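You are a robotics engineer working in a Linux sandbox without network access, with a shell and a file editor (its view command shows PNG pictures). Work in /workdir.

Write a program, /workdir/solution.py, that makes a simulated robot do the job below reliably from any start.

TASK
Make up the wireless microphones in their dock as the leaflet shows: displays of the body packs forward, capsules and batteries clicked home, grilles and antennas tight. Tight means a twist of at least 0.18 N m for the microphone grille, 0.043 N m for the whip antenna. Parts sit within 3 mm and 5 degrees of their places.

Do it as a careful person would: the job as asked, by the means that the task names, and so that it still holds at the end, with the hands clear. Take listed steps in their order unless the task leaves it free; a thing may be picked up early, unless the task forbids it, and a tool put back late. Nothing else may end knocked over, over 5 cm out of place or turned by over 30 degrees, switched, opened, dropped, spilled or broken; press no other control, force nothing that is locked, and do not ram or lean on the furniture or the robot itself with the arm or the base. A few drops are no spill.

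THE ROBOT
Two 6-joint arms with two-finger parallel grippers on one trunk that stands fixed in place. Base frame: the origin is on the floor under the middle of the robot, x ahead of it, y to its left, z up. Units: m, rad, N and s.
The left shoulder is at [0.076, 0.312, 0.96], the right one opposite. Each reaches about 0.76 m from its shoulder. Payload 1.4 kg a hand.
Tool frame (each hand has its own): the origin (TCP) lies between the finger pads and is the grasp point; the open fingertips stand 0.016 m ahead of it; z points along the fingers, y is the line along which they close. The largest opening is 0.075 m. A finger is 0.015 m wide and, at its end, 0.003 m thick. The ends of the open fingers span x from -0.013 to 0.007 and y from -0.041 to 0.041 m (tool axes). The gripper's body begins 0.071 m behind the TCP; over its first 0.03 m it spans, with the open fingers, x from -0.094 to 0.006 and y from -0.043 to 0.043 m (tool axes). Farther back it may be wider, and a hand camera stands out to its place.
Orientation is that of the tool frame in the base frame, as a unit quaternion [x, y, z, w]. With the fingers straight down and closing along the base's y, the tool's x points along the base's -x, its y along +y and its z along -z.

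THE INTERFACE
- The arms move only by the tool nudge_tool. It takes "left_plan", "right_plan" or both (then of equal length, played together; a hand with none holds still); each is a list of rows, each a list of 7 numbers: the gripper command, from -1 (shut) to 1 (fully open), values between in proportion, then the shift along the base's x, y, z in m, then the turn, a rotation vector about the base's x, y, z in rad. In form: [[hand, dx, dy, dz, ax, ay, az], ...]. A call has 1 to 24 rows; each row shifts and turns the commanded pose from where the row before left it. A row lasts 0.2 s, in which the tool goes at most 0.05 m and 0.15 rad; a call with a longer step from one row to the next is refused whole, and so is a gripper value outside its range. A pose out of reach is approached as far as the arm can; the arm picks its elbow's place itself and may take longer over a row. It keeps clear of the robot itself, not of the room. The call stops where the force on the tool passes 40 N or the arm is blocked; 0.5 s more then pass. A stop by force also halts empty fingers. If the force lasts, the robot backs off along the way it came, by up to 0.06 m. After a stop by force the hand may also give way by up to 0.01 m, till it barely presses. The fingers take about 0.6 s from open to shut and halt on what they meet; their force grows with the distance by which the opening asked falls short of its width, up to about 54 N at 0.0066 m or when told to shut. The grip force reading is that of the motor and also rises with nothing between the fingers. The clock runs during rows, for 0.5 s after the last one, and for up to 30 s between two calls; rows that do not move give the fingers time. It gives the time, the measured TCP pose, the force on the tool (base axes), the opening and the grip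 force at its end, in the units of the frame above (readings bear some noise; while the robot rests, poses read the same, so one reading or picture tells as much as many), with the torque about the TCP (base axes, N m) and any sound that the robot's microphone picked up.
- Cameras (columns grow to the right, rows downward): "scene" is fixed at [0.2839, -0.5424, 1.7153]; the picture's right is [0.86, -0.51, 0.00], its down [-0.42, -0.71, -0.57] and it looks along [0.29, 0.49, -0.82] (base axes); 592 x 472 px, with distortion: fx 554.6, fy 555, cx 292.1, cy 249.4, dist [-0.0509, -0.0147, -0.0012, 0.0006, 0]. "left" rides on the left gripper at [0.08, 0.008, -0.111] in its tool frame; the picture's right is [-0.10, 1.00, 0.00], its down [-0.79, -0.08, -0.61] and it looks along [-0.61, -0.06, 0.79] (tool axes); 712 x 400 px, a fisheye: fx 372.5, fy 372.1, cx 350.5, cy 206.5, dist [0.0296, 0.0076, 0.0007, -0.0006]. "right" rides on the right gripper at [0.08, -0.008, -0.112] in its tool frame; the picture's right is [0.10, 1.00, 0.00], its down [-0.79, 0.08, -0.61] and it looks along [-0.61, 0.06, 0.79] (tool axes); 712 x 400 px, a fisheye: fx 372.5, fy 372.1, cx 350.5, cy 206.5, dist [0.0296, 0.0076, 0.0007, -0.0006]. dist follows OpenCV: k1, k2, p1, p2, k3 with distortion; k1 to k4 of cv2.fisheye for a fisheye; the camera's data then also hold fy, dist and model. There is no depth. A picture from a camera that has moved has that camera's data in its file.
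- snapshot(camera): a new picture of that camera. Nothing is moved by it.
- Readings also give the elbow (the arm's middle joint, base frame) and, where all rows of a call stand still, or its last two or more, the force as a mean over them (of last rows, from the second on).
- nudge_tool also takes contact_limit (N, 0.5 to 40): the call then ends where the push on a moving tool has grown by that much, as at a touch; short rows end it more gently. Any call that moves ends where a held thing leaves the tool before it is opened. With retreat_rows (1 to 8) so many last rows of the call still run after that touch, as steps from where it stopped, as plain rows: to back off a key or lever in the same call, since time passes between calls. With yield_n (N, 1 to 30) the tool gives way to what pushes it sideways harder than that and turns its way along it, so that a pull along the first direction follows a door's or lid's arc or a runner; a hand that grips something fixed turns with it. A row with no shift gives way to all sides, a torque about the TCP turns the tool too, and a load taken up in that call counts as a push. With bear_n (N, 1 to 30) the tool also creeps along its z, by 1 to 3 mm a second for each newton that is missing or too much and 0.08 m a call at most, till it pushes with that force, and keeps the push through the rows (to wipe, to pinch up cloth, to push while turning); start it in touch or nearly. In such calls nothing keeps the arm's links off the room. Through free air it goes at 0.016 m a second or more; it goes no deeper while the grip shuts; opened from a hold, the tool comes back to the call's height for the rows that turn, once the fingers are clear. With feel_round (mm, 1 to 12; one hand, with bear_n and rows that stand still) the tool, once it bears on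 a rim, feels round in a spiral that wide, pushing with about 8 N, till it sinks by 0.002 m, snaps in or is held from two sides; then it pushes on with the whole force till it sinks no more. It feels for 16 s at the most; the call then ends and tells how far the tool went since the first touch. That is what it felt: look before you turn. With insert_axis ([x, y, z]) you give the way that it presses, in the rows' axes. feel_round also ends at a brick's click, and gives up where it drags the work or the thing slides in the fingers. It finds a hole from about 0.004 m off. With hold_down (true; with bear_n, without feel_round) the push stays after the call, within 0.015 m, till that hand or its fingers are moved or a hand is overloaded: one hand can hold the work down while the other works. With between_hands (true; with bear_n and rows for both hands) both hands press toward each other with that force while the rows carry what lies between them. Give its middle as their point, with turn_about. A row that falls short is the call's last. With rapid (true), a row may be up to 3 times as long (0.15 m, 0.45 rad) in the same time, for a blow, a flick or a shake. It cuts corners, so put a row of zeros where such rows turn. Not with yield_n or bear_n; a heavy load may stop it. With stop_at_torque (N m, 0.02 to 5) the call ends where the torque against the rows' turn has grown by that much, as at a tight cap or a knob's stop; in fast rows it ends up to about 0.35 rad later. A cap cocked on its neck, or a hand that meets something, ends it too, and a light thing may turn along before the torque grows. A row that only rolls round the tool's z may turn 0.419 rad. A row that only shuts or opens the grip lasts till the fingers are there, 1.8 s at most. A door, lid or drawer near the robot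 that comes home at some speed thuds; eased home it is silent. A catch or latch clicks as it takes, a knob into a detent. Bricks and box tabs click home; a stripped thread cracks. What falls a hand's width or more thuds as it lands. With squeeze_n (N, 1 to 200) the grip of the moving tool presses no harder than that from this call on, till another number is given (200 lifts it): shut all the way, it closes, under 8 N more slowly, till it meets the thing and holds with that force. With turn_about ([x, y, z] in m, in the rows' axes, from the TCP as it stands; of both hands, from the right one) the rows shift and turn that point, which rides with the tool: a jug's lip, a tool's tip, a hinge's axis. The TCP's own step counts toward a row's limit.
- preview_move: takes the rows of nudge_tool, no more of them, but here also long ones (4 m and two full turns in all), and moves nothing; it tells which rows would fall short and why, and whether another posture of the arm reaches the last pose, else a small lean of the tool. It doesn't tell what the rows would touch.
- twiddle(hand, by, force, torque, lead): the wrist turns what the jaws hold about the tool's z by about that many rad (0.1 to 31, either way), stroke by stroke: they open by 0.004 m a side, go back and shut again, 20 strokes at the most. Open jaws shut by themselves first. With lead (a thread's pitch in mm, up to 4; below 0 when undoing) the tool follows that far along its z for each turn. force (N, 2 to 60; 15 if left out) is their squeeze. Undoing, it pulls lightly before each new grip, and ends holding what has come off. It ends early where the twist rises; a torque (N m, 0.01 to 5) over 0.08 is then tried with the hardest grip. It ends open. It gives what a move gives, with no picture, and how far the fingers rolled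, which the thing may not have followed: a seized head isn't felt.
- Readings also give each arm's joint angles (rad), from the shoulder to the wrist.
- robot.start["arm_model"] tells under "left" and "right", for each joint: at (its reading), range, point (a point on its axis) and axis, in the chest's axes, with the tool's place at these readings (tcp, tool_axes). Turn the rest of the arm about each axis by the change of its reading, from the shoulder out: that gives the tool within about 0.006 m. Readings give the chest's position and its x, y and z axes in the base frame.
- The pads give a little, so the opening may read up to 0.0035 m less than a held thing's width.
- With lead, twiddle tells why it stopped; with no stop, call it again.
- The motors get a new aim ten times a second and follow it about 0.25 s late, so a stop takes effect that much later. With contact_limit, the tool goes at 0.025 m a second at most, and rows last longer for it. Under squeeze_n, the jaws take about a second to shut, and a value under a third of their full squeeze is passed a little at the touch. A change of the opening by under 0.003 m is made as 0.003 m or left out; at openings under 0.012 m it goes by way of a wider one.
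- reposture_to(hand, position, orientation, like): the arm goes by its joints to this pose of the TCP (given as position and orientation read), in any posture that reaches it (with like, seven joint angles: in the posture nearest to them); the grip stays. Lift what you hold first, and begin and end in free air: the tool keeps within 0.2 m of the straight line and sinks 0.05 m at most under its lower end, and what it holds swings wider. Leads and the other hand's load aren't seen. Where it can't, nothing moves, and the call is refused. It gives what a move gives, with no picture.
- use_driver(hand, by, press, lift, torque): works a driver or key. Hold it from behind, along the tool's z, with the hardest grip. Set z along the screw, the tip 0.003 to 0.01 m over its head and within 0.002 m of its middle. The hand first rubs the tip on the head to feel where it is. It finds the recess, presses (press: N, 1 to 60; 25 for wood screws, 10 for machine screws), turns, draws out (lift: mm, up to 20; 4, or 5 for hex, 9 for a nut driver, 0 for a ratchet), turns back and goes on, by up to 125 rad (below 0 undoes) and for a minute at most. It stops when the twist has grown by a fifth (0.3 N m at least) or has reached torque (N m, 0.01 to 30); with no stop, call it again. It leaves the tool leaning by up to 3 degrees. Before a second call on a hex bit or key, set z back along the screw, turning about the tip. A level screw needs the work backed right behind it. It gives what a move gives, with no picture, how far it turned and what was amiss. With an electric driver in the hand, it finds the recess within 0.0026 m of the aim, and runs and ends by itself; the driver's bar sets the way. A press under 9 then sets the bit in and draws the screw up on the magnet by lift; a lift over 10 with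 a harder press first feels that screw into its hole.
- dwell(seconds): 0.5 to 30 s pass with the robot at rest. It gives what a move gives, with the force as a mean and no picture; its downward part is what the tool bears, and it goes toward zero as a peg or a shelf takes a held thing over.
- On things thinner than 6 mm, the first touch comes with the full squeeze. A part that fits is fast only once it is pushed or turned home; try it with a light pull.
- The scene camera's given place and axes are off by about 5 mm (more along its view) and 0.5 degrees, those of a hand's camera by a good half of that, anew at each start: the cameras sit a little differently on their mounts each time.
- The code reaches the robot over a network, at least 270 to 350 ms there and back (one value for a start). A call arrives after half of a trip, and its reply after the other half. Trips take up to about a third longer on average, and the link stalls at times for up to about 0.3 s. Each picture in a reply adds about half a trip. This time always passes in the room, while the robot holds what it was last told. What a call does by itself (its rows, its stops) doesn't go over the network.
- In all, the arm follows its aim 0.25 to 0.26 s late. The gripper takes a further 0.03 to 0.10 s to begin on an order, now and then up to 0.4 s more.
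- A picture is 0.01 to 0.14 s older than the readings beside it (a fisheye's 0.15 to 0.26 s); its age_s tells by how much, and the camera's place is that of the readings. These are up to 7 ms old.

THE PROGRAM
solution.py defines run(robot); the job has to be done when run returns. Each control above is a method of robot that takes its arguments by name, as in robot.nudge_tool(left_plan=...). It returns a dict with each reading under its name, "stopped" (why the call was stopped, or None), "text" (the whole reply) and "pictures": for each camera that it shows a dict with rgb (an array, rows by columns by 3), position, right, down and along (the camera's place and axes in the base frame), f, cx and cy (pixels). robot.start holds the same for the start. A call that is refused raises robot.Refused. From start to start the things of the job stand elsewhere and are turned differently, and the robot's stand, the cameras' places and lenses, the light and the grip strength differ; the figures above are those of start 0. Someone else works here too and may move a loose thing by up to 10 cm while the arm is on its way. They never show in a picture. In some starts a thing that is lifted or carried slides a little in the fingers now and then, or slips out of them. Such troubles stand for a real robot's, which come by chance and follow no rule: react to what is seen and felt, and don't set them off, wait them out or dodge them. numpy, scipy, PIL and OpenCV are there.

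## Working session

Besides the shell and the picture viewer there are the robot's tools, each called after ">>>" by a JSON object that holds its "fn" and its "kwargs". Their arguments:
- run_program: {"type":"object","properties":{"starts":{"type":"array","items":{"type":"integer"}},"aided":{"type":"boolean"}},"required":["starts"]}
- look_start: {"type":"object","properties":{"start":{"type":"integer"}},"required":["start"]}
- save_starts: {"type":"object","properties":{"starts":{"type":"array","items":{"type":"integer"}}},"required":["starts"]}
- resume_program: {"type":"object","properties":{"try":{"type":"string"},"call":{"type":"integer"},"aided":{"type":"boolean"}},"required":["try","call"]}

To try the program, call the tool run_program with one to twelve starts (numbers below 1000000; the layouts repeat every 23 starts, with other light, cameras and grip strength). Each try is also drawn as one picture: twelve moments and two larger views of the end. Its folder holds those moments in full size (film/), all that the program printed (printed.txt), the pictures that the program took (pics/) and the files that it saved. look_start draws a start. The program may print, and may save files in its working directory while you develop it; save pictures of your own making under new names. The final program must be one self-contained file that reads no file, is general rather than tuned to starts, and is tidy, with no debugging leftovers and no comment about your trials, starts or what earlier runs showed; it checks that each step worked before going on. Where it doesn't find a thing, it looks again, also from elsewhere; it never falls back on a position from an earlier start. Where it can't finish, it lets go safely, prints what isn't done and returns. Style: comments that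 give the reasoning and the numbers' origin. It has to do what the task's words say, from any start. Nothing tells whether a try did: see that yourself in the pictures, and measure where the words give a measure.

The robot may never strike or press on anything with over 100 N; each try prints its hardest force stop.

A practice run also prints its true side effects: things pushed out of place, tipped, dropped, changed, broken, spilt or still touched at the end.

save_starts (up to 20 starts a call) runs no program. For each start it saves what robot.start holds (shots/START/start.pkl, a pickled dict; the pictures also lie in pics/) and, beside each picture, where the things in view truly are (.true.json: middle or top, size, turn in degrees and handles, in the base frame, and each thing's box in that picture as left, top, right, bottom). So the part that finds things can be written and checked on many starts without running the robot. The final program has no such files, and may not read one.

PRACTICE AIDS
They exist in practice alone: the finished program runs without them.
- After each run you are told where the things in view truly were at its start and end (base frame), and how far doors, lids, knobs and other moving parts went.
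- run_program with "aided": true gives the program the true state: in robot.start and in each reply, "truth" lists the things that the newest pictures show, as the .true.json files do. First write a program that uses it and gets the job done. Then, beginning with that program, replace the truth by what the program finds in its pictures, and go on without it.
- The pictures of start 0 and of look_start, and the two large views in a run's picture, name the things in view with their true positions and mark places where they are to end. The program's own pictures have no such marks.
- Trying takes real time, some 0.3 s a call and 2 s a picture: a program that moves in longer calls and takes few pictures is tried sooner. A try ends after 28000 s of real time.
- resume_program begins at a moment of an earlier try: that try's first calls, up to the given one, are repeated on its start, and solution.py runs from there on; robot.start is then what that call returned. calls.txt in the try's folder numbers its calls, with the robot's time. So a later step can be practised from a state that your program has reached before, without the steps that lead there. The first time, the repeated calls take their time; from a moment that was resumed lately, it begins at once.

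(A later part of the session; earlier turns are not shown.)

```bash
cd /workdir && export OPENBLAS_NUM_THREADS=1 PYTHONPATH=$PYTHONPATH:dev; grep -n "\.q\[" src/*.py dev/t41.py | cut -c1-140; python3 - <<'EOF'
from ed import edit, between
edit('src/c_vision2.py',
("""        depth = render(self.view.eye, self.rays(near), [(shape, T)])[0]
""", """        depth = in_batches(lambda at: render(self.view.eye, self.rays(at), [(shape, T)])[0], 4000, near)
"""))
edit('src/a_geometry.py',
("""    return (xy @ sides[:, :2].T + sides[:, 2]).max(-1) < -margin
""", """    return np.all([xy @ side[:2] + side[2] < -margin for side in sides], 0)


def in_batches(function, size, *arrays):
    \"\"\"Apply a function to a few rows of the arrays at a time, which takes far less memory.\"\"\"
    return np.concatenate([function(*(a[k:k + size] for a in arrays)) for k in range(0, len(arrays[0]), size)] or [[]])
"""))
edit('src/e_sight.py',
("""        tries, best = self.rng.normal(size=(1500, shifts.shape[2])), None
        for step in (0.5, 0.3, 0.15, 0.08, 0.04):
            at, in_picture = canvas.under(pixels + np.einsum('ndk,tk->tnd', shifts, tries))
            shown = area * in_picture * (distance < canvas.depth[at])
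            gains = shown * canvas.gain(at, misfit(canvas.tints[at], tints), mottled)
            order = np.argsort(0.5 * np.sum(tries ** 2, 1) - gains.sum(1))
            best, gains, shown = tries[order[0]], gains[order[0]], shown[order[0]]
            tries = np.vstack([best, np.repeat(tries[order[:20]], 25, 0) + step * self.rng.normal(size=(500, len(best)))])
""", """
        def rate(tries):
            at, in_picture = canvas.under(pixels + np.einsum('ndk,...k->...nd', shifts, tries))
            shown = area * in_picture * (distance < canvas.depth[at])
            return shown * canvas.gain(at, misfit(canvas.tints[at], tints), mottled), shown

        tries, best = self.rng.normal(size=(1500, shifts.shape[2])), None
        for step in (0.5, 0.3, 0.15, 0.08, 0.04):
            order = np.argsort(0.5 * np.sum(tries ** 2, 1) - in_batches(lambda some: rate(some)[0].sum(1), 100, tries))
            best = tries[order[0]]
            tries = np.vstack([best, np.repeat(tries[order[:20]], 25, 0) + step * self.rng.normal(size=(500, len(best)))])
        gains, shown = rate(best)
"""))
between('src/f_plan.py', "        stops = np.array([tools, tools @ shift(0, 0, -BACK_OFF), shift(0, 0, lift)", "        self.cost = np.max([np.roll(self.cost, steps, 1)",
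'''        # The jaws have to close level and come from above or from the side.
        usable = (np.abs(tools[..., 2, 1]) < 0.3) & (tools[..., 2, 2] < 0.2)
        self.cost = np.full((2,) + usable.shape, NO)

        def reach_cost(arm, tools):
            q = arm.joints(self.stops(tools))
            weak = np.maximum(28 - hardest_push(arm.side, q[0], FINGER_EDGE), 0) if pushing else 0
            return strain(q).max(0) + toll + 0.3 * weak

        for arm, cost in zip(world.arms, self.cost):
            cost[usable] = in_batches(partial(reach_cost, arm), 1000, tools[usable])

    def stops(self, tools):
        """These tool poses as they are, backed off, lifted, and half backed off."""
        return np.array([tools, tools @ shift(0, 0, -BACK_OFF), shift(0, 0, self.lift) @ tools, tools @ shift(0, 0, -BACK_OFF / 2)])

    def room(self, arm, stop, v, g):
        return self.world.room(arm, arm.joints(self.stops(self.poses[v] @ self.grasps.T[g])[stop]), self.opening[g], low=True,
                               instead={self.thing: None if stop == 2 else self.T}, partner=(arm.partner.home, WIDEST))

    def check(self):
        if self.checked:
            return self
        for arm, cost in zip(self.world.arms, self.cost):
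            for stop, weight in enumerate((3, 2, 1, 0)):
                room = in_batches(partial(self.room, arm, stop), 200, *np.nonzero(cost < NO))
                cost[cost < NO] += np.where(room > 0.5 * MM, weight * np.exp(-np.abs(room) / (3.5 * MM)), NO)
''')
edit('src/f_plan.py',
("""    where = np.nonzero(np.isfinite(cost))
    for part in (tuple(w[k:k + 200] for w in where) for k in range(0, len(where[0]), 200)):
        room = world.room(arm, q[part], grasps.width[0] + SWING_GAP, partner=(arm.partner.home, WIDEST))
        cost[part] += np.where(room > 2.5 * MM, 2 * np.exp(-np.abs(room) / (5 * MM)), NO)
""", """    room = in_batches(lambda q: world.room(arm, q, grasps.width[0] + SWING_GAP, partner=(arm.partner.home, WIDEST)), 200, q[cost < NO])
    cost[cost < NO] += np.where(room > 2.5 * MM, 2 * np.exp(-np.abs(room) / (5 * MM)), NO)
"""))
EOF
sed -n '/^class Station/,/def best/p' src/f_plan.py | tail -14; dev/build.sh dev/full.py; python3 dev/lint.py; (timeout 570 python3 dev/mem.py 054_start125 > /tmp/mem.txt 2>&1 &) ; python3 dev/log.py 054_start116 054_start117 054_start118 054_start119 054_start121 054_start123 054_start124 054_start125 054_start126 054_start128 054_start135 054_start115| cut -c1-1500
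```

```text
src/f_plan.py:111:            self.q[a][:, usable] = q
src/f_plan.py:122:                    room = self.world.room(arm, self.q[a, stop, v[part], g[part]], self.opening[g[part]],
src/i_job.py:162:                    if world.room(arm, arm.q[None], arm.width, loaded=True)[0] < 3 * MM:
dev/t41.py:18:            q=st.q[i,s,vv,gg]; p,th=w.skin(arm,arm.frames(q),st.opening[gg])
dev/t41.py:24:            key=tuple(n for n in R if R[n][k]<.0005); worst=min(R[n][k] for n in R); T=arm.tool(st.q[i,0,vv[k],gg[k]])
dev/t41.py:25:            if key not in best or worst>best[key][0]: best[key]=(worst,arm.side,(T[:3,2]).round(2),(st.q[i,0,vv[k],gg[k]]/DEG)
                               instead={self.thing: None if stop == 2 else self.T}, partner=(arm.partner.home, WIDEST))

    def check(self):
        if self.checked:
            return self
        for arm, cost in zip(self.world.arms, self.cost):
            for stop, weight in enumerate((3, 2, 1, 0)):
                room = in_batches(partial(self.room, arm, stop), 200, *np.nonzero(cost < NO))
                cost[cost < NO] += np.where(room > 0.5 * MM, weight * np.exp(-np.abs(room) / (3.5 * MM)), NO)
        self.cost = np.max([np.roll(self.cost, steps, 1) for steps in range(self.swing + 1)], 0)
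        self.checked = True
        return self

    def best(self):
054_start116  thedo@0 1hand@87
  #0[47] handle is not where it was thought to be; 1hand@112 2hand@173 #0[99] 2hand@198 1redr@258 2blue@320 1caps@390 2caps@567 1gril@649 2gril@1068
  #1[635] a pose is out of reach of right arm; 2gril@1355 3blac@1581 4beig@1660
  #2[919] right arm was stopped: force on tool passed its limit at 64 ; 4beig@1737 3ante@1853 4ante@2249 3batt@2614 4batt@2787
054_start117  thedo@0 1hand@84 2hand@190
  #0[122] left arm was stopped: held thing left tool;
  #1[122] handle slipped out of left hand; 2hand@229 1redr@341
  #2[469] red ring is not where it was thought to be; 1redr@888 2blue@977 1caps@1045 2caps@1127 1gril@1228
  #3[719] handle is not where it was thought to be; 1gril@1289 2gril@1659 3blac@2049 4beig@2162 3ante@2318 4ante@2768 3batt@3196 4batt@3375
054_start118  thedo@0 1hand@93 2hand@160
  #0[141] left arm was stopped: it fell short {pose from this posture};
  #1[144] left arm would come too near robot itself {joint 4 at its end }; 2hand@269 1redr@269 2blue@326 1caps@384 2caps@511 1gril@758 2gril@1236 3blac@1724 4beig@1857 3ante@2035 4ante@2495 3batt@2886 4batt@3059
054_start119  thedo@0 1hand@86 2hand@187 1redr@315 2blue@395 1caps@479 2caps@579 1gril@730
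  #0[614] left arm was stopped: held thing left tool; 1gril@1125 #0[656] 1gril@1206
  #1[794] CH1 grille did not come tight; 1gril@1483 2gril@1586 3blac@1987 4beig@2225 3ante@2368 4ante@2747 3batt@3122 4batt@3295
054_start121  thedo@0 1hand@81 2hand@170 1redr@275 2blue@333 1caps@430 2caps@529
  #0[338] left arm would come too near robot itself { meet the robot's body}; 2caps@561 1gril@674 2gril@1039 3blac@1530 4beig@1650 3ante@1738 4ante@2079 3batt@2427
  #1[1422] left arm would come too near robot itself {uld meet the other arm}; 3batt@2602 4batt@2871
054_start123  thedo@0 1hand@79 2hand@253 1redr@323 2blue@390 1caps@450
  #0[279] capsule is not where it was thought to be; 1caps@481 2caps@648 1gril@809
  #1[460] right arm was stopped: held thing left tool;
  #2[460] grille slipped out of right hand; 1gril@846
  #3[475] grille is not where it was thought to be; 1gril@879 #3[490] 1gril@914 #3[505] 1gril@946 2gril@1409
  #4[756] grille is gone from its place; 2gril@1431 #3[770] 2gril@1465 #3[785] 2gril@1500 #3[800] 2gril@1532 #3[815] 2gril@1566 #3[830] 2gril@1600 #3[845] 2gril@1636 #3[864] 3blac@1690 4beig@1815 3ante@1926 4ante@2285 3batt@2641 4batt@2796 2gril@3012 #3[1536] 2gril@3044 #3[1551] 2gril@3080 #3[1567] 2gril@3122 #3[1580] 2gril@3165 #3[1594] 2gril@3211 #3[1609] 2gril@3248 #4[1617] 2gril@3269 #3[1630]
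  #5[1658] not done: CH2 grille;
054_start124  thedo@0 1hand@78
  #0[46] left arm was stopped: it fell short {pose from this posture}; 1hand@104 2hand@204 1redr@283 2blue@349 1caps@462 2caps@554 1gril@646 2gril@1008
054_start125  thedo@0 1hand@96 2hand@172 1redr@274 2blue@346 1caps@408 2caps@499 1gril@585 2gril@981 3blac@1452 4beig@1636 3ante@1723 4ante@2082 3batt@2424
054_start126  thedo@0 1hand@83 2hand@194 1redr@256 2blue@311 1caps@440 2caps@554 1gril@639 2gril@1024
  #0[822] CH2 grille did not come tight; 2gril@1530 3blac@1657 4beig@1748
  #1[1002] a pose is out of reach of right arm; 4beig@1871 <1014 thud>
  #2[1014] right arm was stopped: held thing left tool;
  #3[1014] beige pack slipped out of right hand; 4beig@1894 3ante@1977 4ante@2300 3batt@2661 4batt@2973
054_start128  thedo@0 1hand@90
  #0[84] left arm was stopped: it fell short {pose from this posture};
  #1[87] left arm would come too near robot itself {joint 4 at its end }; 1hand@183 2hand@183 1redr@279 2blue@416 1caps@476
  #2[289] capsule is not where it was thought to be; 1caps@523 2caps@690 1gril@779 2gril@1195 3blac@1668 4beig@1985 3ante@2049
  #3[1417] CH3 antenna did not come tight; 3ante@2626 4ante@2744 3batt@3157 4batt@3328
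054_start135  thedo@0 1hand@81 2hand@145 1redr@207 2blue@288 1caps@362
054_start115  thedo@0 1hand@79 2hand@178 1redr@276 2blue@347 1caps@410
```

```bash
cd /workdir && export OPENBLAS_NUM_THREADS=1 PYTHONPATH=$PYTHONPATH:dev; W=260 dev/seg.sh 054_start116 'passed its limit' 16 8; python3 dev/t24.py 054_start116 910 921 | cut -c1-260
```

```text
 result [0.8 0.8 0.8] true black pack c=[0.538, 0.014, 0.796] z=[0.752, 0.841] yaw 110.0 tilt 0; est-true [1.7 0.6 0.2]
CHECKPOINT 892
== CH4 beige pack t=1660
 legs [('right', 0, 8, 0.4, 1.6), ('left', 30, 10, 1.6, 1.4)]
 look 143 [898] right poor:beige pack 221/0.56 
 register 76 of 89, 1 of 1, doubt 8
 register 76 of 89, 1 of 1, doubt 16
 align [59.5 51.3 51.1] [-0.1 -0.2 0.1 -0.8 0.5 -0.1]
 look 144 [901] right poor:beige pack 264/0.48 
 look 145 [905] right poor:beige pack 315/0.28 
 retrace beige pack 0.28 -> 0.31 [-19. 0.8 8.9 8.1 -345.2 -19.3]
 retrace beige pack 0.28 -> 0.46 [1.9 -0.4 28.9 7.2 4.2 8.7]
 look 146 [910] right poor:beige pack 251/0.32 
 retrace beige pack 0.32 -> 0.27 [-21. 1.6 7. -2.8 -383.8 -27.1]
 retrace beige pack 0.32 -> 0.33 [-45.3 1.7 -4.8 -3.3 -673.5 -5.3]
 weight beige pack [-0.2]
 [919] stops so far: 1, the hardest at 64 N | stopped in row 1 (right hand): the force on the tool passed its limit at 64 N (the readings are from after the stop); the commanded pose is now the measured one
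CH4 beige pack: the right arm was stopped: stopped in row 1 (right hand): the force on the tool passed its limit at 64 N (the readings are from after the stop); the commanded pose is now the measured one
 look 147 [924] scene 
== CH4 beige pack t=1737
 legs [('left', 30, 10, 0.4, 1.4)]
 look 148 [930] left 
 look 149 [935] left poor:holder 22/0.60 
 look 150 [941] left 
 look 151 [944] left 
910 look 146 right
912 r 4 g-1.00 w23.2 p [ 355. -160.  835.] q [  59.   32.  207.   71.   -2. -151.] lead [  17.   91.   38. -104.   31.    8.] F [-4. -1. 20.]   
913 r 1 g-1.00 w23.2 p [ 355. -160.  835.] q [  59.   32.  207.   70.   -2. -150.] lead [  14.   88.   41. -106.   47.   -4.] F [-4. -2. 22.]   
914 r 1 g-1.00 w23.2 p [ 355. -160.  835.] q [  59.   32.  207.   70.   -3. -150.] lead [  13.   90.   41. -107.   51.   -7.] F [-4. -0. 23.]   
915 r 1 g-1.00 w23.2 p [ 355. -160.  834.] q [  59.   32.  207.   70.   -3. -150.] lead [  10.   90.   40. -106.   57.   -8.] F [-4. -2. 22.]   
916 r 1 g-1.00 w23.2 p [ 356. -161.  834.] q [  59.   32.  207.   70.   -3. -150.] lead [  10.   91.   43. -110.   56.   -8.] F [-3. -0. 22.]   
918 r 5 g-1.00 w23.2 p [ 356. -161.  833.] q [  59.   33.  206.   70.   -3. -150.] lead [   6.  104.   57. -142.   60.   -8.] F [-6. -1. 27.]   
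919 r 1 g-0.02 w34.2 p [ 355. -162.  830.] q [  59.   34.  207.   70.   -4. -150.] lead [0. 0. 0. 0. 0. 0.] F [-1. -1.  2.] stopped in row 1 (right hand): the force on the tool passed its limit at 64 N (the readings are from after the stop); the commanded pose
921 r 24 g-0.02 w37.2 p [ 306. -434. 1058.] q [-43.  -3. 154. 135.  -4. -32.] lead [-23.  13. -40.  35.  14. -13.] F [ 2. -1.  0.]   
```

```bash
cd /workdir && export OPENBLAS_NUM_THREADS=1 PYTHONPATH=$PYTHONPATH:dev; python3 dev/t24.py 054_start116 895 910 | cut -c1-200; python3 dev/t34.py 054_start116 'beige pack' 143 144 145 146;  python3 dev/ovs.py 054_start116 2 1 - 143 144 145 146
```

```text
895 r 1 g0.28 w48.4 p [473.   1. 866.] q [ 74.  55. 223. -90. -38.  16.] lead [ 12.  -2.   5. -16. -12.   3.] F [ 2.  2. -2.]   
897 r 21 g0.28 w48.4 p [ 283. -446.  863.] q [-68.  14. 215.  79.  -3.  83.] lead [ -1.   6.   7. -12.   7.  -2.] F [-2.  2. -1.]   
898 look 143 right
900 r 4 g0.28 w48.4 p [ 286. -450.  825.] q [-69.  23. 222.  63.  -3.  83.] lead [ -5.   5.  27. -23.  12. -16.] F [0. 0. 1.]   
901 look 144 right
902 r 2 g0.28 w48.4 p [ 285. -448.  803.] q [-69.  28. 226.  53.  -2.  83.] lead [ -4.  12.  21. -21.   8.  -3.] F [-1.  1.  2.]   
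903 r 3 g-1.00 w27.4 p [ 284. -447.  801.] q [-69.  29. 226.  53.  -2.  83.] lead [ -3.   2.  24. -26.   3.  -4.] F [-1.  2.  0.]   
904 r 3 g-1.00 w23.5 p [ 285. -448.  834.] q [-69.  21. 220.  67.  -1.  83.] lead [ -3. -12.  15. -15.   7.  -5.] F [ 1. -0. -2.]   
905 look 145 right
907 r 24 g-1.00 w23.0 p [ 321. -276.  930.] q [ 21. -30. 232.  70.   1. -83.] lead [ 20.  -2.   3. -11.  -3.  -0.] F [-2. -1. -2.]   
909 r 13 g-1.00 w23.0 p [ 351. -155.  840.] q [  59.   30.  206.   73.    2. -152.] lead [ 13.  35.   0. -23.  -0.   5.] F [-2. -2.  4.]   
910 look 146 right
143 right [([289, -442, 742], -87)] [([0.538, 0.014, 0.796], 110.0), ([0.291, -0.443, 0.786], -87.0)]
144 right [([289, -442, 742], -87)] [([0.538, 0.014, 0.796], 110.0), ([0.291, -0.443, 0.786], -87.0)]
145 right [([289, -443, 774], -88)] [([0.538, 0.014, 0.796], 110.0), ([0.29, -0.442, 0.788], -88.0)]
146 right [([351, -159, 779], 120)] [([0.538, 0.014, 0.796], 110.0), ([0.351, -0.166, 0.789], 120.0)]
```

View /workdir/view/a.png

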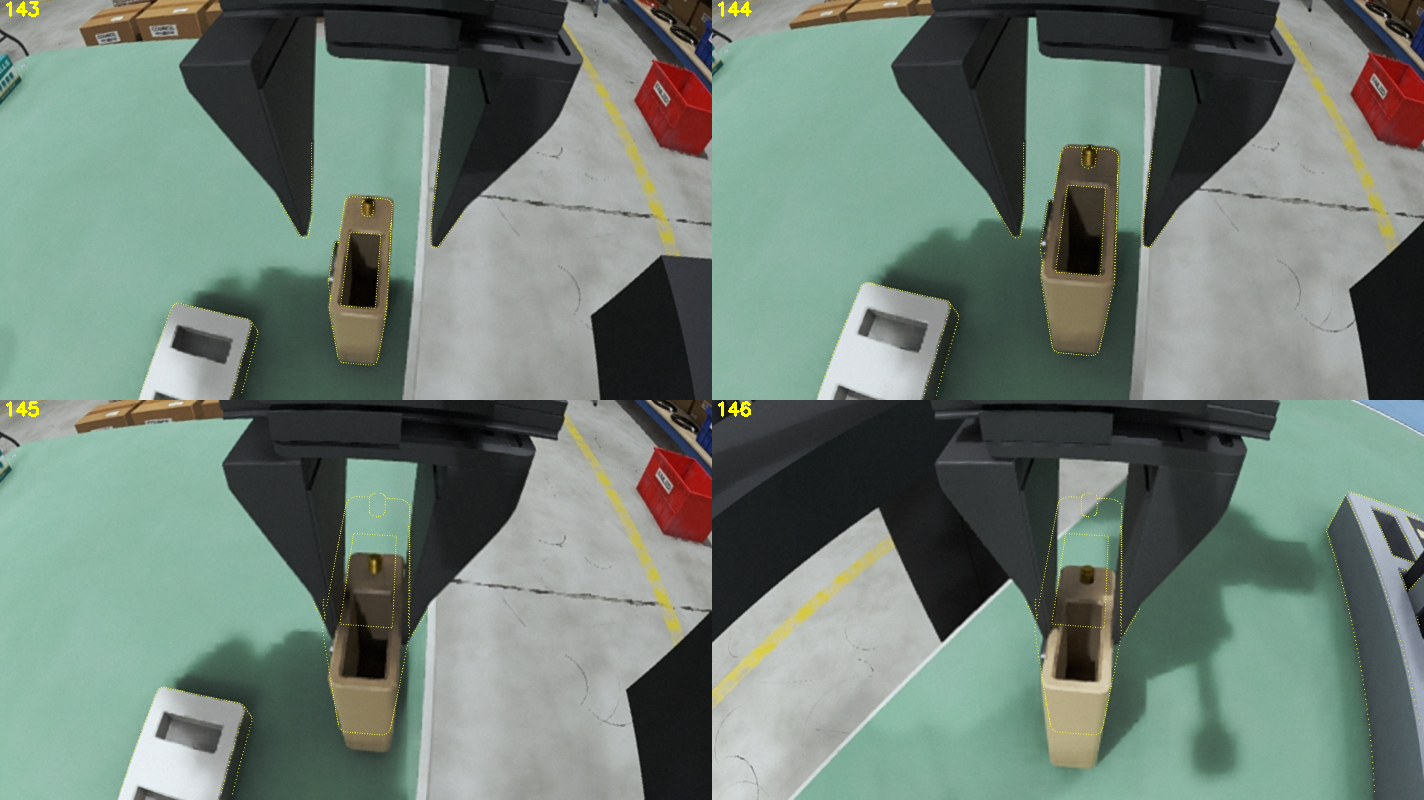

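```bash
cd /workdir && export OPENBLAS_NUM_THREADS=1 PYTHONPATH=$PYTHONPATH:dev; tail -3 /tmp/mem.txt; W=200 dev/seg.sh 054_start123 'grille is gone from its place' 8 22; python3 dev/t34.py 054_start123 grille 141 142 143 144 145 | cut -c1-250
```

```text
 stroke sq 200 [-0.6 7. -8.1] twist 0.06 end 0.13 give [-4.3 17.5] miss [1.9 1.4 -4. 9.6 1.9 15.7] - - -
 stroke sq 200 [-0.6 7. -8.1] twist 0.38 end 0.04 give [-4.1 17.5] miss [1.1 -2.3 -4.5 -1.9 18.9 17.9] - - -
 stroke sq 200 [-0.6 7. -8.1] twist 0.49 end 0.01 give [-4.4 17.4] miss [0.3 -0.4 -3.9 1.1 11.4 17.2] - - -
 look 139 [751] right 
 result [0.2 -0.7 0.1] no truth
CHECKPOINT 751
== CH2 grille t=1409
 look 140 [756] left -grille
CH2 grille: the grille is gone from its place
 look 141 [759] scene +grille
== CH2 grille t=1431
 look 142 [762] left poor:grille 80/0.46 
 legs [('right', 55, 0, 0.4, 1.1)]
 look 143 [770] right poor:dock 138/0.60, grille 110/0.25 
CH2 grille: the grille is not where it was thought to be
 look 144 [775] scene 
== CH2 grille t=1465
 look 145 [778] left poor:grille 79/0.46 ~beige pack
 legs [('right', 55, 0, 0.4, 1.1)]
 look 146 [785] right poor:grille 110/0.27 
CH2 grille: the grille is not where it was thought to be
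 look 147 [790] scene poor:blue ring 9/0.54 ~beige pack
== CH2 grille t=1500
 look 148 [793] left poor:grille 79/0.48 
 legs [('right', 55, 0, 0.4, 1.1)]
 look 149 [800] right poor:grille 113/0.23 
CH2 grille: the grille is not where it was thought to be
 look 150 [805] scene poor:handle 14/0.57, grille 14/0.48, blue ring 9/0.54 
== CH2 grille t=1532
 look 151 [808] left poor:grille 76/0.46 
 legs [('right', 55, 0, 0.4, 1.1)]
141 scene [([694, -187, 898], 15), ([592, 77, 742], -38)] []
142 left [([694, -187, 898], 15), ([595, 80, 742], -38)] []
143 right [([694, -187, 898], 14), ([595, 80, 742], -38)] []
144 scene [([694, -187, 898], 15), ([595, 80, 742], -38)] []
145 left [([694, -187, 898], 15), ([595, 79, 742], -37)] []
```

```bash
cd /workdir && export OPENBLAS_NUM_THREADS=1 PYTHONPATH=$PYTHONPATH:dev; W=200 dev/seg.sh 054_start123 'grille slipped' 7 8; python3 dev/t24.py 054_start123 452 460 | cut -c1-200;  python3 dev/ovs.py 054_start123 2 1 - 140 142 143 146; cat /tmp/mem.txt
```

```text
 legs [('right', 55, 0, 0.3, 1.0)]
 look 105 [450] right 
 look 106 [454] right 
 look 107 [458] right 
 [460] stopped in row 4 (right hand): the held thing left the tool; the commanded pose is now the measured one
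CH1 grille: the right arm was stopped: stopped in row 4 (right hand): the held thing left the tool; the commanded pose is now the measured one
 weight grille [0.3]
the grille slipped out of the right hand
 look 108 [464] scene +grille
== CH1 grille t=846
 look 109 [467] left poor:grille 75/0.51 
 legs [('right', 55, 0, 0.4, 1.0)]
 look 110 [475] right poor:grille 100/0.23 
CH1 grille: the grille is not where it was thought to be
 look 111 [480] scene 
== CH1 grille t=879
452 r 4 g0.68 w63.5 p [482.  66. 790.] q [ 72.  80. 184. -51.  -7.  16.] lead [-5.  9. -6.  8.  7. -0.] F [-5. -3.  3.]   
453 r 1 g0.68 w63.5 p [484.  64. 790.] q [ 72.  81. 184. -51.  -6.  16.] lead [-5.  8. -6. 11.  4.  1.] F [-3. -2.  1.]   
454 look 106 right
455 r 2 g0.68 w63.5 p [498.  74. 778.] q [ 71.  88. 175. -49.  -6.  16.] lead [-4. 11. -8. 11.  4.  2.] F [-3. -2.  2.]   
456 r 3 g-1.00 w47.2 p [498.  74. 778.] q [ 71.  88. 175. -49.  -6.  16.] lead [-4. 10. -8. 11.  4.  1.] F [-3. -2.  2.]   
457 r 3 g-1.00 w47.2 p [500.  75. 809.] q [ 71.  81. 174. -41.  -6.  16.] lead [ -3. -23.  -0.   6.   4.   2.] F [ 0.  1. -2.]   
458 look 107 right
460 r 16 g-1.00 w0.0 p [504.  67. 914.] q [ 70.  56. 181. -39.  -6.  15.] lead [0. 0. 0. 0. 0. 0.] F [-0. -0.  0.] stopped in row 4 (right hand): the held thing left the tool; the commanded pose is no
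```

View /workdir/view/a.png

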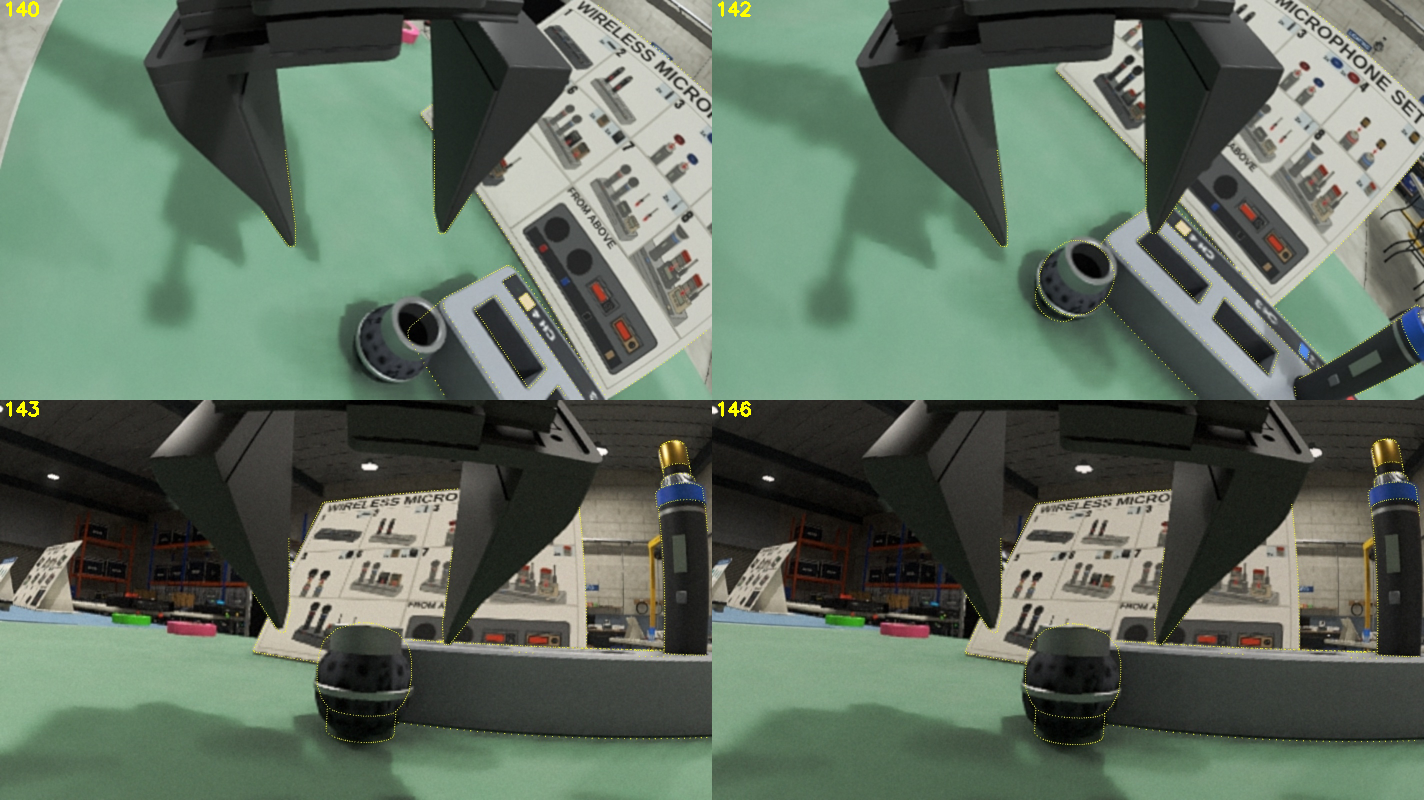

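```bash
cd /workdir && export OPENBLAS_NUM_THREADS=1 PYTHONPATH=$PYTHONPATH:dev
tail -2 /tmp/mem.txt; awk '/== CH1 grille/{f=1} /== CH2 grille/{f=0} f' runs/054_start119/dbg.txt | grep -v "look\|creep" | sed 's/  */ /g; s/miss \[[^]]*\]//; s/give//; s/dock(.*//' | cut -c1-170 | sed -n '2,200p' | awk 'NR<9 || NR>17' | head -70
```

```text
 legs [('left', 45, 0, 0.4, 1.0)]
 hop [0. 0.] lined up [ 1. 0.3 8.3 -3.1 -12.9 1.6] grille(439 281 972 y48 t2)
 set in [ 0.8 1.3 -7. 0.6 29.1 1.5] grille(440 281 956 y48 t1)
 seen [ 0.4 -0.3 -1. -0.2 19.2 27.5] grille(440 280 930 y48 t0) handle(439 280 834 y-131 t0)
 weight grille [0.3]
 strokes left tilt 30 cost 2.2 [305. 405. 360.]
 stroke sq 10 None twist 0.00 end 0.06  [7.9 1.3]  grille(438 278 930 y-52 t1) handle(439 279 834 y-176 t1) 
 stroke sq 10 None twist 0.00 end 0.07  [7.9 1.3]  grille(438 279 930 y-151 t0) handle(439 279 834 y129 t0) 
 stroke sq 200 [ 6.9 1.1 -8.1] twist 0.07 end 0.01  [14.2 4.5]  grille(451 282 928 y-68 t4) handle(444 281 834 y159 t4) 
 stroke sq 200 [ 6.9 1.1 -8.1] twist -0.01 end 0.02  [14.9 4.9]  grille(451 282 928 y-168 t4) handle(444 281 834 y159 t4) 
 stroke sq 200 [ 6.9 1.1 -8.1] twist 0.06 end 0.07  [16.8 5. ]  grille(452 283 928 y93 t5) handle(444 281 834 y159 t5) 
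 stroke sq 200 [ 8.9 1.4 -10.4] twist 0.03 end 0.05  [16.1 4.5]  grille(453 282 927 y-6 t5) handle(445 281 834 y159 t5) 
 [614] stopped in row 16 (left hand): the held thing left the tool; the commanded pose is now the measured one
CH1 grille: the left arm was stopped: stopped in row 16 (left hand): the held thing left the tool; the commanded pose is now the measured one
== CH1 grille t=1125
 strokes left tilt 30 cost 2.2 [310. 410. 360.]
 stroke sq 10 None twist 0.05 end 0.04  [7.9 1.2]  grille(439 279 927 y-141 t0) handle(440 280 834 y61 t0) 
 stroke sq 10 None twist 0.07 end 0.06  [7.9 1.2]  grille(439 281 927 y119 t0) handle(439 280 834 y-39 t0) 
 [656] stopped in row 19 (left hand): the held thing left the tool; the commanded pose is now the measured one
CH1 grille: the left arm was stopped: stopped in row 19 (left hand): the held thing left the tool; the commanded pose is now the measured one
== CH1 grille t=1206
 strokes left tilt 30 cost 2.2 [305. 405. 360.]
 stroke sq 10 None twist 0.09 end 0.04  [7.9 1.2]  grille(439 280 927 y-33 t0) handle(440 280 834 y180 t0) 
 stroke sq 10 None twist 0.02 end 0.03  [7.9 1.2]  grille(438 280 927 y-133 t1) handle(439 280 834 y80 t1) 
 stroke sq 200 [ 8.9 1.4 -10.4] twist 0.17 end 0.44  [12. 2.9]  grille(447 285 927 y134 t3) handle(443 282 834 y-8 t3) 
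 stroke sq 200 [ 8.9 1.4 -10.4] twist 0.09 end 0.58  [12.9 2.9]  grille(446 286 927 y46 t3) handle(443 283 834 y-95 t3) 
 stroke sq 200 [ 8.9 1.4 -10.4] twist 0.05 end 0.58  [12.1 3. ]  grille(447 286 927 y-46 t3) handle(443 283 834 y174 t3) 
 stroke sq 200 [ 8.9 1.4 -10.4] twist 0.12 end 0.59  [12.8 2.9]  grille(447 286 927 y-136 t3) handle(443 283 834 y84 t3) 
 stroke sq 200 [ 8.9 1.4 -10.4] twist 0.10 end 0.60  [12.5 2.8]  grille(447 286 927 y132 t3) handle(444 283 834 y-6 t3) 
 stroke sq 200 [ 8.9 1.4 -10.4] twist 0.20 end 0.65  [12.4 2.1]  grille(447 286 927 y44 t3) handle(444 283 834 y-93 t3) 
 stroke sq 200 [ 8.9 1.4 -10.4] twist 0.16 end 0.67  [12. 1.9]  grille(448 287 927 y-46 t3) handle(444 283 834 y177 t3) 
 stroke sq 200 [ 8.9 1.4 -10.4] twist 0.18 end 0.98  [12.1 2. ]  grille(448 287 927 y-136 t3) handle(444 284 834 y88 t3) 
 stroke sq 200 [ 8.9 1.4 -10.4] twist 0.28 end 0.63  [12.3 1.8]  grille(448 287 927 y133 t3) handle(444 284 834 y-2 t3) 
 stroke sq 200 [ 8.9 1.4 -10.4] twist 0.33 end 0.85  [12.1 1.6]  grille(450 287 927 y43 t3) handle(445 284 834 y-91 t3) 
CH1 grille: the CH1 grille did not come tight
== CH1 grille t=1483
 strokes left tilt 30 cost 2.2 [310. 410. 360.]
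 stroke sq 10 None twist 0.03 end 0.06  [7.9 1.2]  grille(442 282 927 y-57 t0) handle(442 282 834 y168 t0) 
 stroke sq 10 None twist 0.09 end 0.06  [7.9 1.2]  grille(442 283 927 y-157 t0) handle(442 282 834 y68 t0) 
 stroke sq 200 [ 8.9 1.4 -10.4] twist 0.46 end 0.49  [14.1 4. ]  grille(451 287 927 y138 t4) handle(446 284 834 y4 t4) 
 stroke sq 200 [ 8.9 1.4 -10.4] twist 0.42 end 0.87  [13.3 2.7]  grille(452 288 927 y47 t4) handle(446 284 834 y-85 t4) 
 result [0.4 0.1 0.3] true grille c=[0.442, 0.281, 0.927] z=[0.899, 0.955] yaw 43.0 tilt 0; est-true [-3.1 0.2 0.9]
CHECKPOINT 850
```

```bash
cd /workdir && export OPENBLAS_NUM_THREADS=1 PYTHONPATH=$PYTHONPATH:dev; tail -2 /tmp/mem.txt; cat > dev/t48.py <<'EOF'
# stroke statistics: t48.py RUN.. ; per attempt: light (gauge/end) | firm strokes gauge/end, * = truly tight during that stroke
import sys,re,glob
import numpy as np
for run in sys.argv[2:]:
  for d in sorted(glob.glob(f'runs/{run}*')):
    line=None; prev=None
    for l in open(d+'/dbg.txt'):
        if l.startswith('=='): name=l[3:10]
        if l.startswith('   strokes'):
            line and print(line); line=(d[-3:]+' '+name+':') if sys.argv[1] in name else None; prev=None
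        m=re.search(r'stroke sq (\d+).*twist (\S+) end (\S+)',l)
        if m and line:
            y=[int(v) for v in re.findall(r' y(-?\d+) ',l)]; rel=y[0]-y[1] if len(y)>1 else None
            adv=None if prev is None or rel is None else (prev-rel+60)%360-60; prev=rel
            if m[2]!='0.00' or int(m[1])>20: line+=' %s%d/%d%s'%('' if int(m[1])>20 else 'L',round(float(m[2])*100),round(float(m[3])*100),'?' if adv is None else '*' if adv<25 else '+' if adv<75 else '')
    line and print(line)
EOF
python3 dev/t48.py gri 054; python3 dev/t48.py ant 054
```

```text
116 CH1 gri: L10/5+ L9/5 12/9 13/12 10/9 12/71 41/90* 101/43*
116 CH2 gri: L8/8+ L6/7+
116 CH2 gri: L3/7? L2/9+ 6/11 12/12 12/17 13/54 87/37* 42/52*
117 CH1 gri: L3/4+ L10/5+ 15/13 13/12 13/10 47/49+ 61/53*
117 CH2 gri: L5/4+ L5/5 8/7 6/5 8/4 12/50 53/54* 51/54*
118 CH1 gri: L4/8+ L9/8+ 8/4 7/7 10/8 9/45 56/58* 56/28*
118 CH2 gri: L5/7 L3/8+ 9/9 7/12 6/7 0/7 9/5 18/53+ 64/51* 46/47*
119 CH1 gri: L7/4 L5/2+ 5/6 7/1 -1/2 6/7 3/5
119 CH1 gri: L5/4? L7/6*
119 CH1 gri: L9/4? L2/3* 17/44* 9/58* 5/58* 12/59* 10/60* 20/65* 16/67* 18/98* 28/63* 33/85*
119 CH1 gri: L3/6? L9/6* 46/49* 42/87*
119 CH2 gri: L5/6+ L8/5+ -2/-4 0/5 6/4 4/0 106/29+ 77/36*
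121 CH1 gri: L7/1 L8/5 16/4 15/7 9/8 39/54+ 59/65*
121 CH2 gri: L6/6+ L6/2 6/9 4/11 9/17 40/35+ 19/36* 32/18* 31/22* 37/26*
123 CH1 gri: L5/5? L4/6? 12/15? 6/13? 38/4? 49/1?
124 CH1 gri: L4/5 L6/3 14/9 12/10 12/23 49/42* 62/69*
125 CH1 gri: L8/2 L5/3 14/11 10/10 12/13 47/14* 50/23*
125 CH2 gri: L7/11+ L6/7+ 14/14 17/16 14/12 14/15 29/44* 43/59* 60/56*
126 CH1 gri: L6/6+ L5/9+ 15/2 17/9 11/13 41/21* 53/22*
126 CH2 gri: L4/2+ L9/4 1/8 10/8 10/37 48/27* 20/52* -1/61* -6/58* 11/56* 9/56* 13/54*
126 CH2 gri: L9/8? L5/5* 27/66* 44/14* 60/39*
128 CH1 gri: L6/5 L5/5+ 1/4 0/8 7/7 27/-7+ 52/64* 49/58*
128 CH2 gri: L5/4 L7/3+ 6/10 11/5 8/10 11/49 50/13* 26/21* 94/43*
116 CH3 ant: L4/7 L7/9 11/21+ 28/24* 18/14*
116 CH4 ant: L6/3 L7/2 10/13+ 17/14* 19/18*
117 CH3 ant: L8/-1 L4/4 5/5 31/17+ 28/24*
117 CH4 ant: L6/6 L6/6 6/35+ 30/31* 35/25*
118 CH3 ant: L4/6 L2/3 5/3 29/25* 27/26*
118 CH4 ant: L5/2 L5/0 1/7 28/23* 34/19*
119 CH3 ant: L7/0 L3/1 4/8 27/29+ 31/30*
119 CH4 ant: L3/6 L5/3 6/28+ 18/30* 24/31*
121 CH3 ant: L5/6 L5/5 7/6 26/30+ 28/32*
121 CH4 ant: L6/9 L7/6 10/40+ 21/33* 24/32*
123 CH3 ant: L4/4? L6/7? 8/6? 10/32? 27/34? 18/36?
123 CH4 ant: L10/4? L8/5? 9/21? 22/12? 25/21?
125 CH3 ant: L5/2 L8/8 7/29 19/17* 20/29*
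125 CH4 ant: L4/7 L4/9 9/9 9/10+ 23/4* 24/6*
126 CH3 ant: L6/6 L6/3 15/36+ 30/33*
126 CH4 ant: L6/5 L8/8 0/29+ 28/33* 32/30*
128 CH3 ant: L7/7 L4/4 7/34+ 9/31* 9/29* 9/29* 3/20* 9/28* 7/28* 22/33* 11/33* 7/29*
128 CH3 ant: L5/14? L13/11* 18/33* 25/22*
128 CH4 ant: L6/4 L7/9 8/18+ 31/19* 34/22*
```

```bash
cd /workdir && export OPENBLAS_NUM_THREADS=1 PYTHONPATH=$PYTHONPATH:dev; ps aux | grep mem.py | head -3 | cut -c1-150; cat /tmp/mem.txt; python3 dev/t48.py gri 047 050 | grep -o " [0-9-]*/[0-9-]* " | tr -d ' ' | sort -t/ -k2 -n | tail -22 | tr '\n' ' '; echo; W=220 dev/seg.sh 054_start116 'pose is out of reach' 5 1; W=220 dev/seg.sh 054_start126 'pose is out of reach' 8 12
```

```text
agent    19206  0.0  0.0   7696  3256 ?        S    14:45   0:00 timeout 570 python3 dev/mem.py 054_start125
agent    19379  0.0  0.0   4320  2672 ?        S    14:46   0:00 grep mem.py
8/6 11/7 11/7 13/7 14/7 2/7 4/7 1/8 6/8 6/9 8/10 8/10 12/11 6/11 9/11 11/12 6/13 7/13 8/14 13/16 11/44 8/57 
 stroke sq 10 None twist 0.00 end 0.08 give [-2.7 7.5] miss [0.6 1.2 1.1 3.5 -4.1 11.1] grille(565 -59 929 y17 t0) handle(565 -59 834 y-164 t0) dock(558 -12 765 y110 t0)
 stroke sq 10 None twist 0.00 end 0.04 give [-2.7 7.5] miss [-0.2 1.9 -0.5 2.6 4.6 5.7] grille(566 -59 929 y-83 t0) handle(566 -59 834 y154 t0) dock(558 -12 765 y110 t0)
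 stroke sq 10 None twist 0.00 end 0.04 give [-2.7 7.5] miss [-1.1 2.2 -1.6 9.2 3.4 3.4] grille(565 -58 929 y178 t0) handle(565 -59 834 y105 t0) dock(558 -12 765 y110 t0)
 stroke sq 10 None twist 0.08 end 0.08 give [-2.7 7.5] miss [0.7 1.3 -0.3 1.8 6.6 5.1] grille(565 -57 929 y79 t1) handle(565 -58 834 y72 t1) dock(558 -12 765 y110 t0)
 stroke sq 10 None twist 0.06 end 0.07 give [-2.7 7.5] miss [-0. 0.4 -0.5 1.4 7.6 4.5] grille(565 -59 929 y-22 t0) handle(565 -59 834 y19 t0) dock(558 -12 765 y110 t0)
CH2 grille: a pose is out of reach of the right arm
 look 124 [726] scene 
 look 159 [981] right 
 look 160 [986] right 
 look 161 [991] right 
 look 162 [996] right 
 retrace beige pack 0.63 -> 0.61 [3.8 0.4 -1. -4.4 23.3 -3.6]
 look 163 [1001] left 
 look 164 [1002] right 
 retrace beige pack 0.64 -> 0.62 [-4.9 0.4 -2.1 -5.1 -66.5 -1.1]
CH4 beige pack: a pose is out of reach of the right arm
 look 165 [1007] right 
 retrace beige pack 0.64 -> 0.61 [7.6 -0.1 2.7 2.6 97.1 -3. ]
 look 166 [1010] scene poor:beige pack 49/0.44 
== CH4 beige pack t=1871
 [1014] heard: thud | stopped in row 6 (right hand): the held thing left the tool; the commanded pose is now the measured one
CH4 beige pack: the right arm was stopped: stopped in row 6 (right hand): the held thing left the tool; the commanded pose is now the measured one
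 weight beige pack [0.8]
the beige pack slipped out of the right hand
 look 167 [1020] scene +beige pack
== CH4 beige pack t=1894
 look 168 [1023] right poor:beige pack 163/0.59 
 legs [('right', 70, 1, 1.1, 1.5)]
```

```bash
cd /workdir && export OPENBLAS_NUM_THREADS=1 PYTHONPATH=$PYTHONPATH:dev; W=330 dev/seg.sh 054_start118 'it fell short' 6 8; python3 dev/t24.py 054_start118 136 152 | cut -c1-150; W=330 dev/seg.sh 054_start124 'it fell short' 4 0; python3 dev/t24.py 054_start124 42 50 | cut -c1-150; grep -n "JOINT_LOW\b.*=\|JOINT_HIGH.*=\|ELBOW_BEND.*=" -A1 src/a_geometry.py | head; grep -n "def joint_room" -A5 src/a_geometry.py
```

```text
 creep -0.0 to go 0.8 [0.4 1.6 -0. 1.7 -2.3 4.1] handle(631 75 835 y-143 t0)
 look 36 [139] right poor:dock 337/0.58 
 look 37 [140] left 
 seen [0.5 -0.5 1.5 -3.5 -4.1 -1.1] handle(631 75 834 y-143 t0) dock(642 121 765 y86 t0)
 weight handle [2.]
 [141] left hand out of reach, approached as far as the arm can: row 1 (row 1: the arm can't take that pose from this posture; short by 0.0 m and 0.07 rad)
CH2 handle: the left arm was stopped: it fell short
 [144] preview: left hand would fall short: row 2 (row 2: joint 4 at its end (1 is at the shoulder); short by 0.017 m and 0.052 rad; another posture of the arm reaches the last pose)
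the left arm would come too near the robot itself
 look 38 [152] scene poor:holder 10/0.04, beige pack 15/0.22, antenna 19/0.09, antenna 14/0.27, black pack 20/0.17 
== CH2 handle t=269
 result [0.1 0.1 0.1] true handle c=[0.631, 0.076, 0.834] z=[0.752, 0.915] yaw -143.0 tilt 0; est-true [-2.8 -0.2 -0.7]
CHECKPOINT 152
== CH1 red ring t=269
 legs [('left', 50, 2, 1.1, 1.3)]
136 l 1 g-1.00 w32.8 p [631.  84. 854.] q [-18.  94. 162. -75. -74.  10.] lead [  1.  -1.  -6. -41.   4.   1.] F [-0.  0.  0.]   
137 l 1 g-1.00 w32.8 p [631.  83. 846.] q [-18.  96. 162. -77. -74.  10.] lead [ -1.   1. -24. -36.  -1.   2.] F [-3.  1.  2.]   
138 l 1 g-1.00 w32.8 p [631.  82. 846.] q [-18.  96. 162. -77. -74.  10.] lead [ -2.  -1. -21. -40.   1.   2.] F [-3.  1. -0.]   
139 look 36 right
140 look 37 left
141 l 1 g0.13 w42.7 p [630.  82. 845.] q [-18.  96. 162. -76. -74.  10.] lead [ -2.  -0. -24. -43.   1.   4.] F [ 0. -1. -0.]   SHORT
143 l 24 g0.13 w42.7 p [ 319.  484. 1107.] q [ 66.   2. 131. 134.  -8.  -2.] lead [ -9. -54.  54. -55.  15.  35.] F [2. 2. 3.]   
146 r 24 g1.00 w75.0 p [ 214. -459. 1073.] q [-80. -36. 175. 130.   0.  -1.] lead [ -6.  12. -14.   4.   7.  -4.] F [-0.  1. -2.]   
148 r 2 g1.00 w75.0 p [ 232. -478. 1056.] q [-80. -20. 170. 130.   0.  -0.] lead [-4.  9. -8.  2.  6. -4.] F [-1.  2. -1.]   
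150 l 4 g0.13 w42.7 p [ 238.  474. 1074.] q [ 78. -17. 160. 137.   0.  -3.] lead [-15. -48.  45. -52.  18.  37.] F [3. 1. 2.]   
151 l 1 g0.13 w42.7 p [ 232.  476. 1054.] q [ 80. -20. 170. 130.   0.  -1.] lead [ -9. -49.  41. -50.   5.  46.] F [3. 1. 3.]   
152 look 38 scene
 register 185 of 245, 2 of 2, doubt 8
 align [31.4 72.5] [9.4 -2.1 2.5 -17.1 26.1 15.5]
 look 12 [45] left poor:handle 24/0.21 
 [46] preview: left hand would fall short: row 1 (row 1: the arm can't take that pose from this posture; short by 0.011 m and 0.017 rad; another posture of the arm reaches the last pose)
CH1 handle: the left arm was stopped: it fell short
42 l 1 g0.31 w48.9 p [439.  -9. 991.] q [ -63.   39.  142.   83.   11. -155.] lead [-3.  2.  3. -5.  2. -1.] F [-0.  1.  0.]   
44 l 12 g0.31 w48.9 p [556. 223. 825.] q [-14. 132.  31. 142.   1. -19.] lead [  2.  -2.  27. -15.   2.   9.] F [-0. -1.  0.]   
45 look 12 left
47 l 3 g0.31 w48.9 p [563. 226. 827.] q [-13. 134.  27. 142.   1. -19.] lead [  2. -48. 134. -72.  -2.   3.] F [ 1. -0. -0.]   
49 l 14 g0.31 w48.9 p [ 229.  479. 1048.] q [ 82. -20. 172. 129.  -0.   1.] lead [-10. -23.  16. -10.   4.  -6.] F [2. 1. 3.]   
50 look 13 scene
110:ELBOW_BEND = 0.2402
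111-TCP_FROM_WRIST = np.array([0.044, 0.0, 0.1665])
112:JOINT_LOW = np.array([-2.5, -1.536, ELBOW_BEND, -1.536, -1.536, -2.059])
113:JOINT_HIGH = np.array([2.5, 2.059, 3.054, 1.536, 1.536, 2.059])
114-DOWN = np.diag([-1.0, 1.0, -1.0, 1.0])
157:def joint_room(q):
158-    """How far the nearest joint is from the end of its range."""
159-    return np.minimum(q - JOINT_LOW, JOINT_HIGH - q).min(-1)
160-
161-
162-def leaning(heading, tilt):
```

```bash
cd /workdir && export OPENBLAS_NUM_THREADS=1 PYTHONPATH=$PYTHONPATH:dev; awk '/== CH2 grille/{f=1} f' runs/054_start124/dbg.txt | sed 's/  */ /g' | cut -c1-150; python3 dev/ovs.py 054_start124 2 1 - 127 129; sleep 200; cat /tmp/mem.txt
```

```text
== CH2 grille t=1008
 legs [('left', 45, 0, 0.3, 1.1)]
 look 115 [625] left 0.2s 
 look 116 [628] left 0.2s 
 look 117 [634] left 0.6s poor:grille 96/0.35 
 retrace grille 0.35 -> 0.32 [ 13.6 0.9 -12.3 -7.2 8.2 4.5]
 retrace grille 0.35 -> 0.25 [ 24.4 0.5 -15. -0.1 -216. -3.2]
 look 118 [637] left 0.9s poor:grille 89/0.37, capsule 83/0.53 
 retrace grille 0.37 -> 0.40 [ 17.7 -0.1 -14.6 -14.3 108.2 18.6]
 retrace grille 0.37 -> 0.36 [ 30.9 -1. -20.7 15.4 -28.3 -9.5]
 look 119 [640] right 0.9s poor:grille 71/0.40, capsule 72/0.55 
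 retrace grille 0.40 -> 0.31 [ 10. 0.1 1.6 7.5 101.7 -7.7]
 look 120 [641] left 0.9s poor:grille 97/0.39, capsule 83/0.52 
 retrace grille 0.39 -> 0.36 [ 12.6 -1.6 -11.3 -2.7 -82.3 2.5]
 retrace grille 0.39 -> 0.32 [ 25.1 0.1 -20.6 -1.4 -277.9 -2. ]
 look 121 [643] right 0.9s poor:grille 76/0.42, capsule 39/0.31 
 retrace grille 0.42 -> 0.29 [ 20.5 -1.6 4.4 1.3 426.6 0.9]
 look 122 [644] left 1.0s poor:grille 102/0.37, capsule 24/0.21 
 retrace grille 0.37 -> 0.30 [ 18.9 0.1 -14.6 -10.2 143.4 8. ]
 retrace grille 0.37 -> 0.33 [ 15.7 0.6 -14.9 2.5 -589.3 3.2]
 look 123 [652] right 1.0s poor:grille 73/0.40, capsule 59/0.39 
 retrace grille 0.40 -> 0.36 [ 19.4 -0.3 6.5 -2.5 364. -5.2]
 look 124 [653] left 1.0s poor:grille 110/0.35, capsule 51/0.43 
 retrace grille 0.35 -> 0.33 [ 19.8 0.1 -14.4 -8.8 199.9 9.7]
 retrace grille 0.35 -> 0.37 [ 17.1 -0.3 -20.7 -12. -118. 8.2]
 look 125 [664] right 0.8s poor:grille 77/0.42, capsule 39/0.21 
 retrace grille 0.42 -> 0.40 [ 0.7 0.2 18.2 0.7 -336.1 1.1]
 look 126 [665] left 1.0s poor:grille 103/0.28, capsule 30/0.20 
 retrace grille 0.28 -> 0.35 [ 19.7 0. -13.6 -11.4 210.7 9.8]
 retrace grille 0.28 -> 0.38 [ 22.2 -0.3 -25.1 -5.2 44.6 4.9]
 look 127 [676] right 0.8s poor:grille 75/0.41, capsule 39/0.44 
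 retrace grille 0.41 -> 0.47 [ 21.9 -1.3 9.7 -5.8 235. 4.7]
 look 128 [677] left 1.1s poor:grille 108/0.33, capsule 55/0.24 
 retrace grille 0.33 -> 0.31 [ 19. 0.4 -13. -15.4 195. 16.3]
 retrace grille 0.33 -> 0.35 [ 25.6 0.8 -19.7 -2.1 -258.1 2.3]
 hop [0. 0.] lined up [-0. -0.3 6.5 1.1 -3.8 2. ] grille(591 67 946 y-23 t5)
 set in [-1.3 0. -8.3 9.2 24.3 2. ] grille(590 66 931 y-23 t5)
 creep 0.0 to go 24.6 [ 0.5 -4.2 -0.1 -12.5 -18. 0.8] grille(592 63 931 y-24 t5)
 creep -0.7 to go 23.6 [ 0.1 -2.9 -0.1 -11.2 -13.6 1.8] grille(592 63 931 y-24 t5)
 creep -1.4 to go 23.2 [ 0.6 -3.1 -0.1 -11.2 -11.4 -0.7] grille(592 63 931 y-24 t5)
 creep -2.1 to go 23.2 [ 0.8 -3.1 -0.1 -12.2 -11.5 -1.3] grille(592 63 931 y-24 t5)
 creep -2.8 to go 22.8 [ 0.5 -5.4 -0.1 -15. -13. -2.7] grille(592 62 931 y-24 t5)
 creep -3.0 to go 22.5 [ 1.1 -3.3 -0. -11.3 -6.7 -4.7] grille(592 62 931 y-24 t5)
 creep -3.0 to go 22.2 [ 1.1 -4.6 -0. -11.2 -7.1 -5. ] grille(592 62 931 y-24 t5)
 creep -3.0 to go 23.1 [ 0.4 -3.2 -0.1 -14.7 -16. -4. ] grille(592 62 931 y-24 t5)
 look 129 [689] left 1.2s poor:grille 102/0.35, capsule 22/0.27 
the dock traced 36 rss 219 peak 240
CH1 handle traced 35 rss 210 peak 240
CH2 handle traced 34 rss 213 peak 240
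CH1 red ring traced 33 rss 224 peak 240
CH2 blue ring traced 32 rss 220 peak 240
CH1 capsule traced 31 rss 213 peak 242
CH2 capsule traced 30 rss 211 peak 242
CH1 grille traced 25 rss 220 peak 242
```

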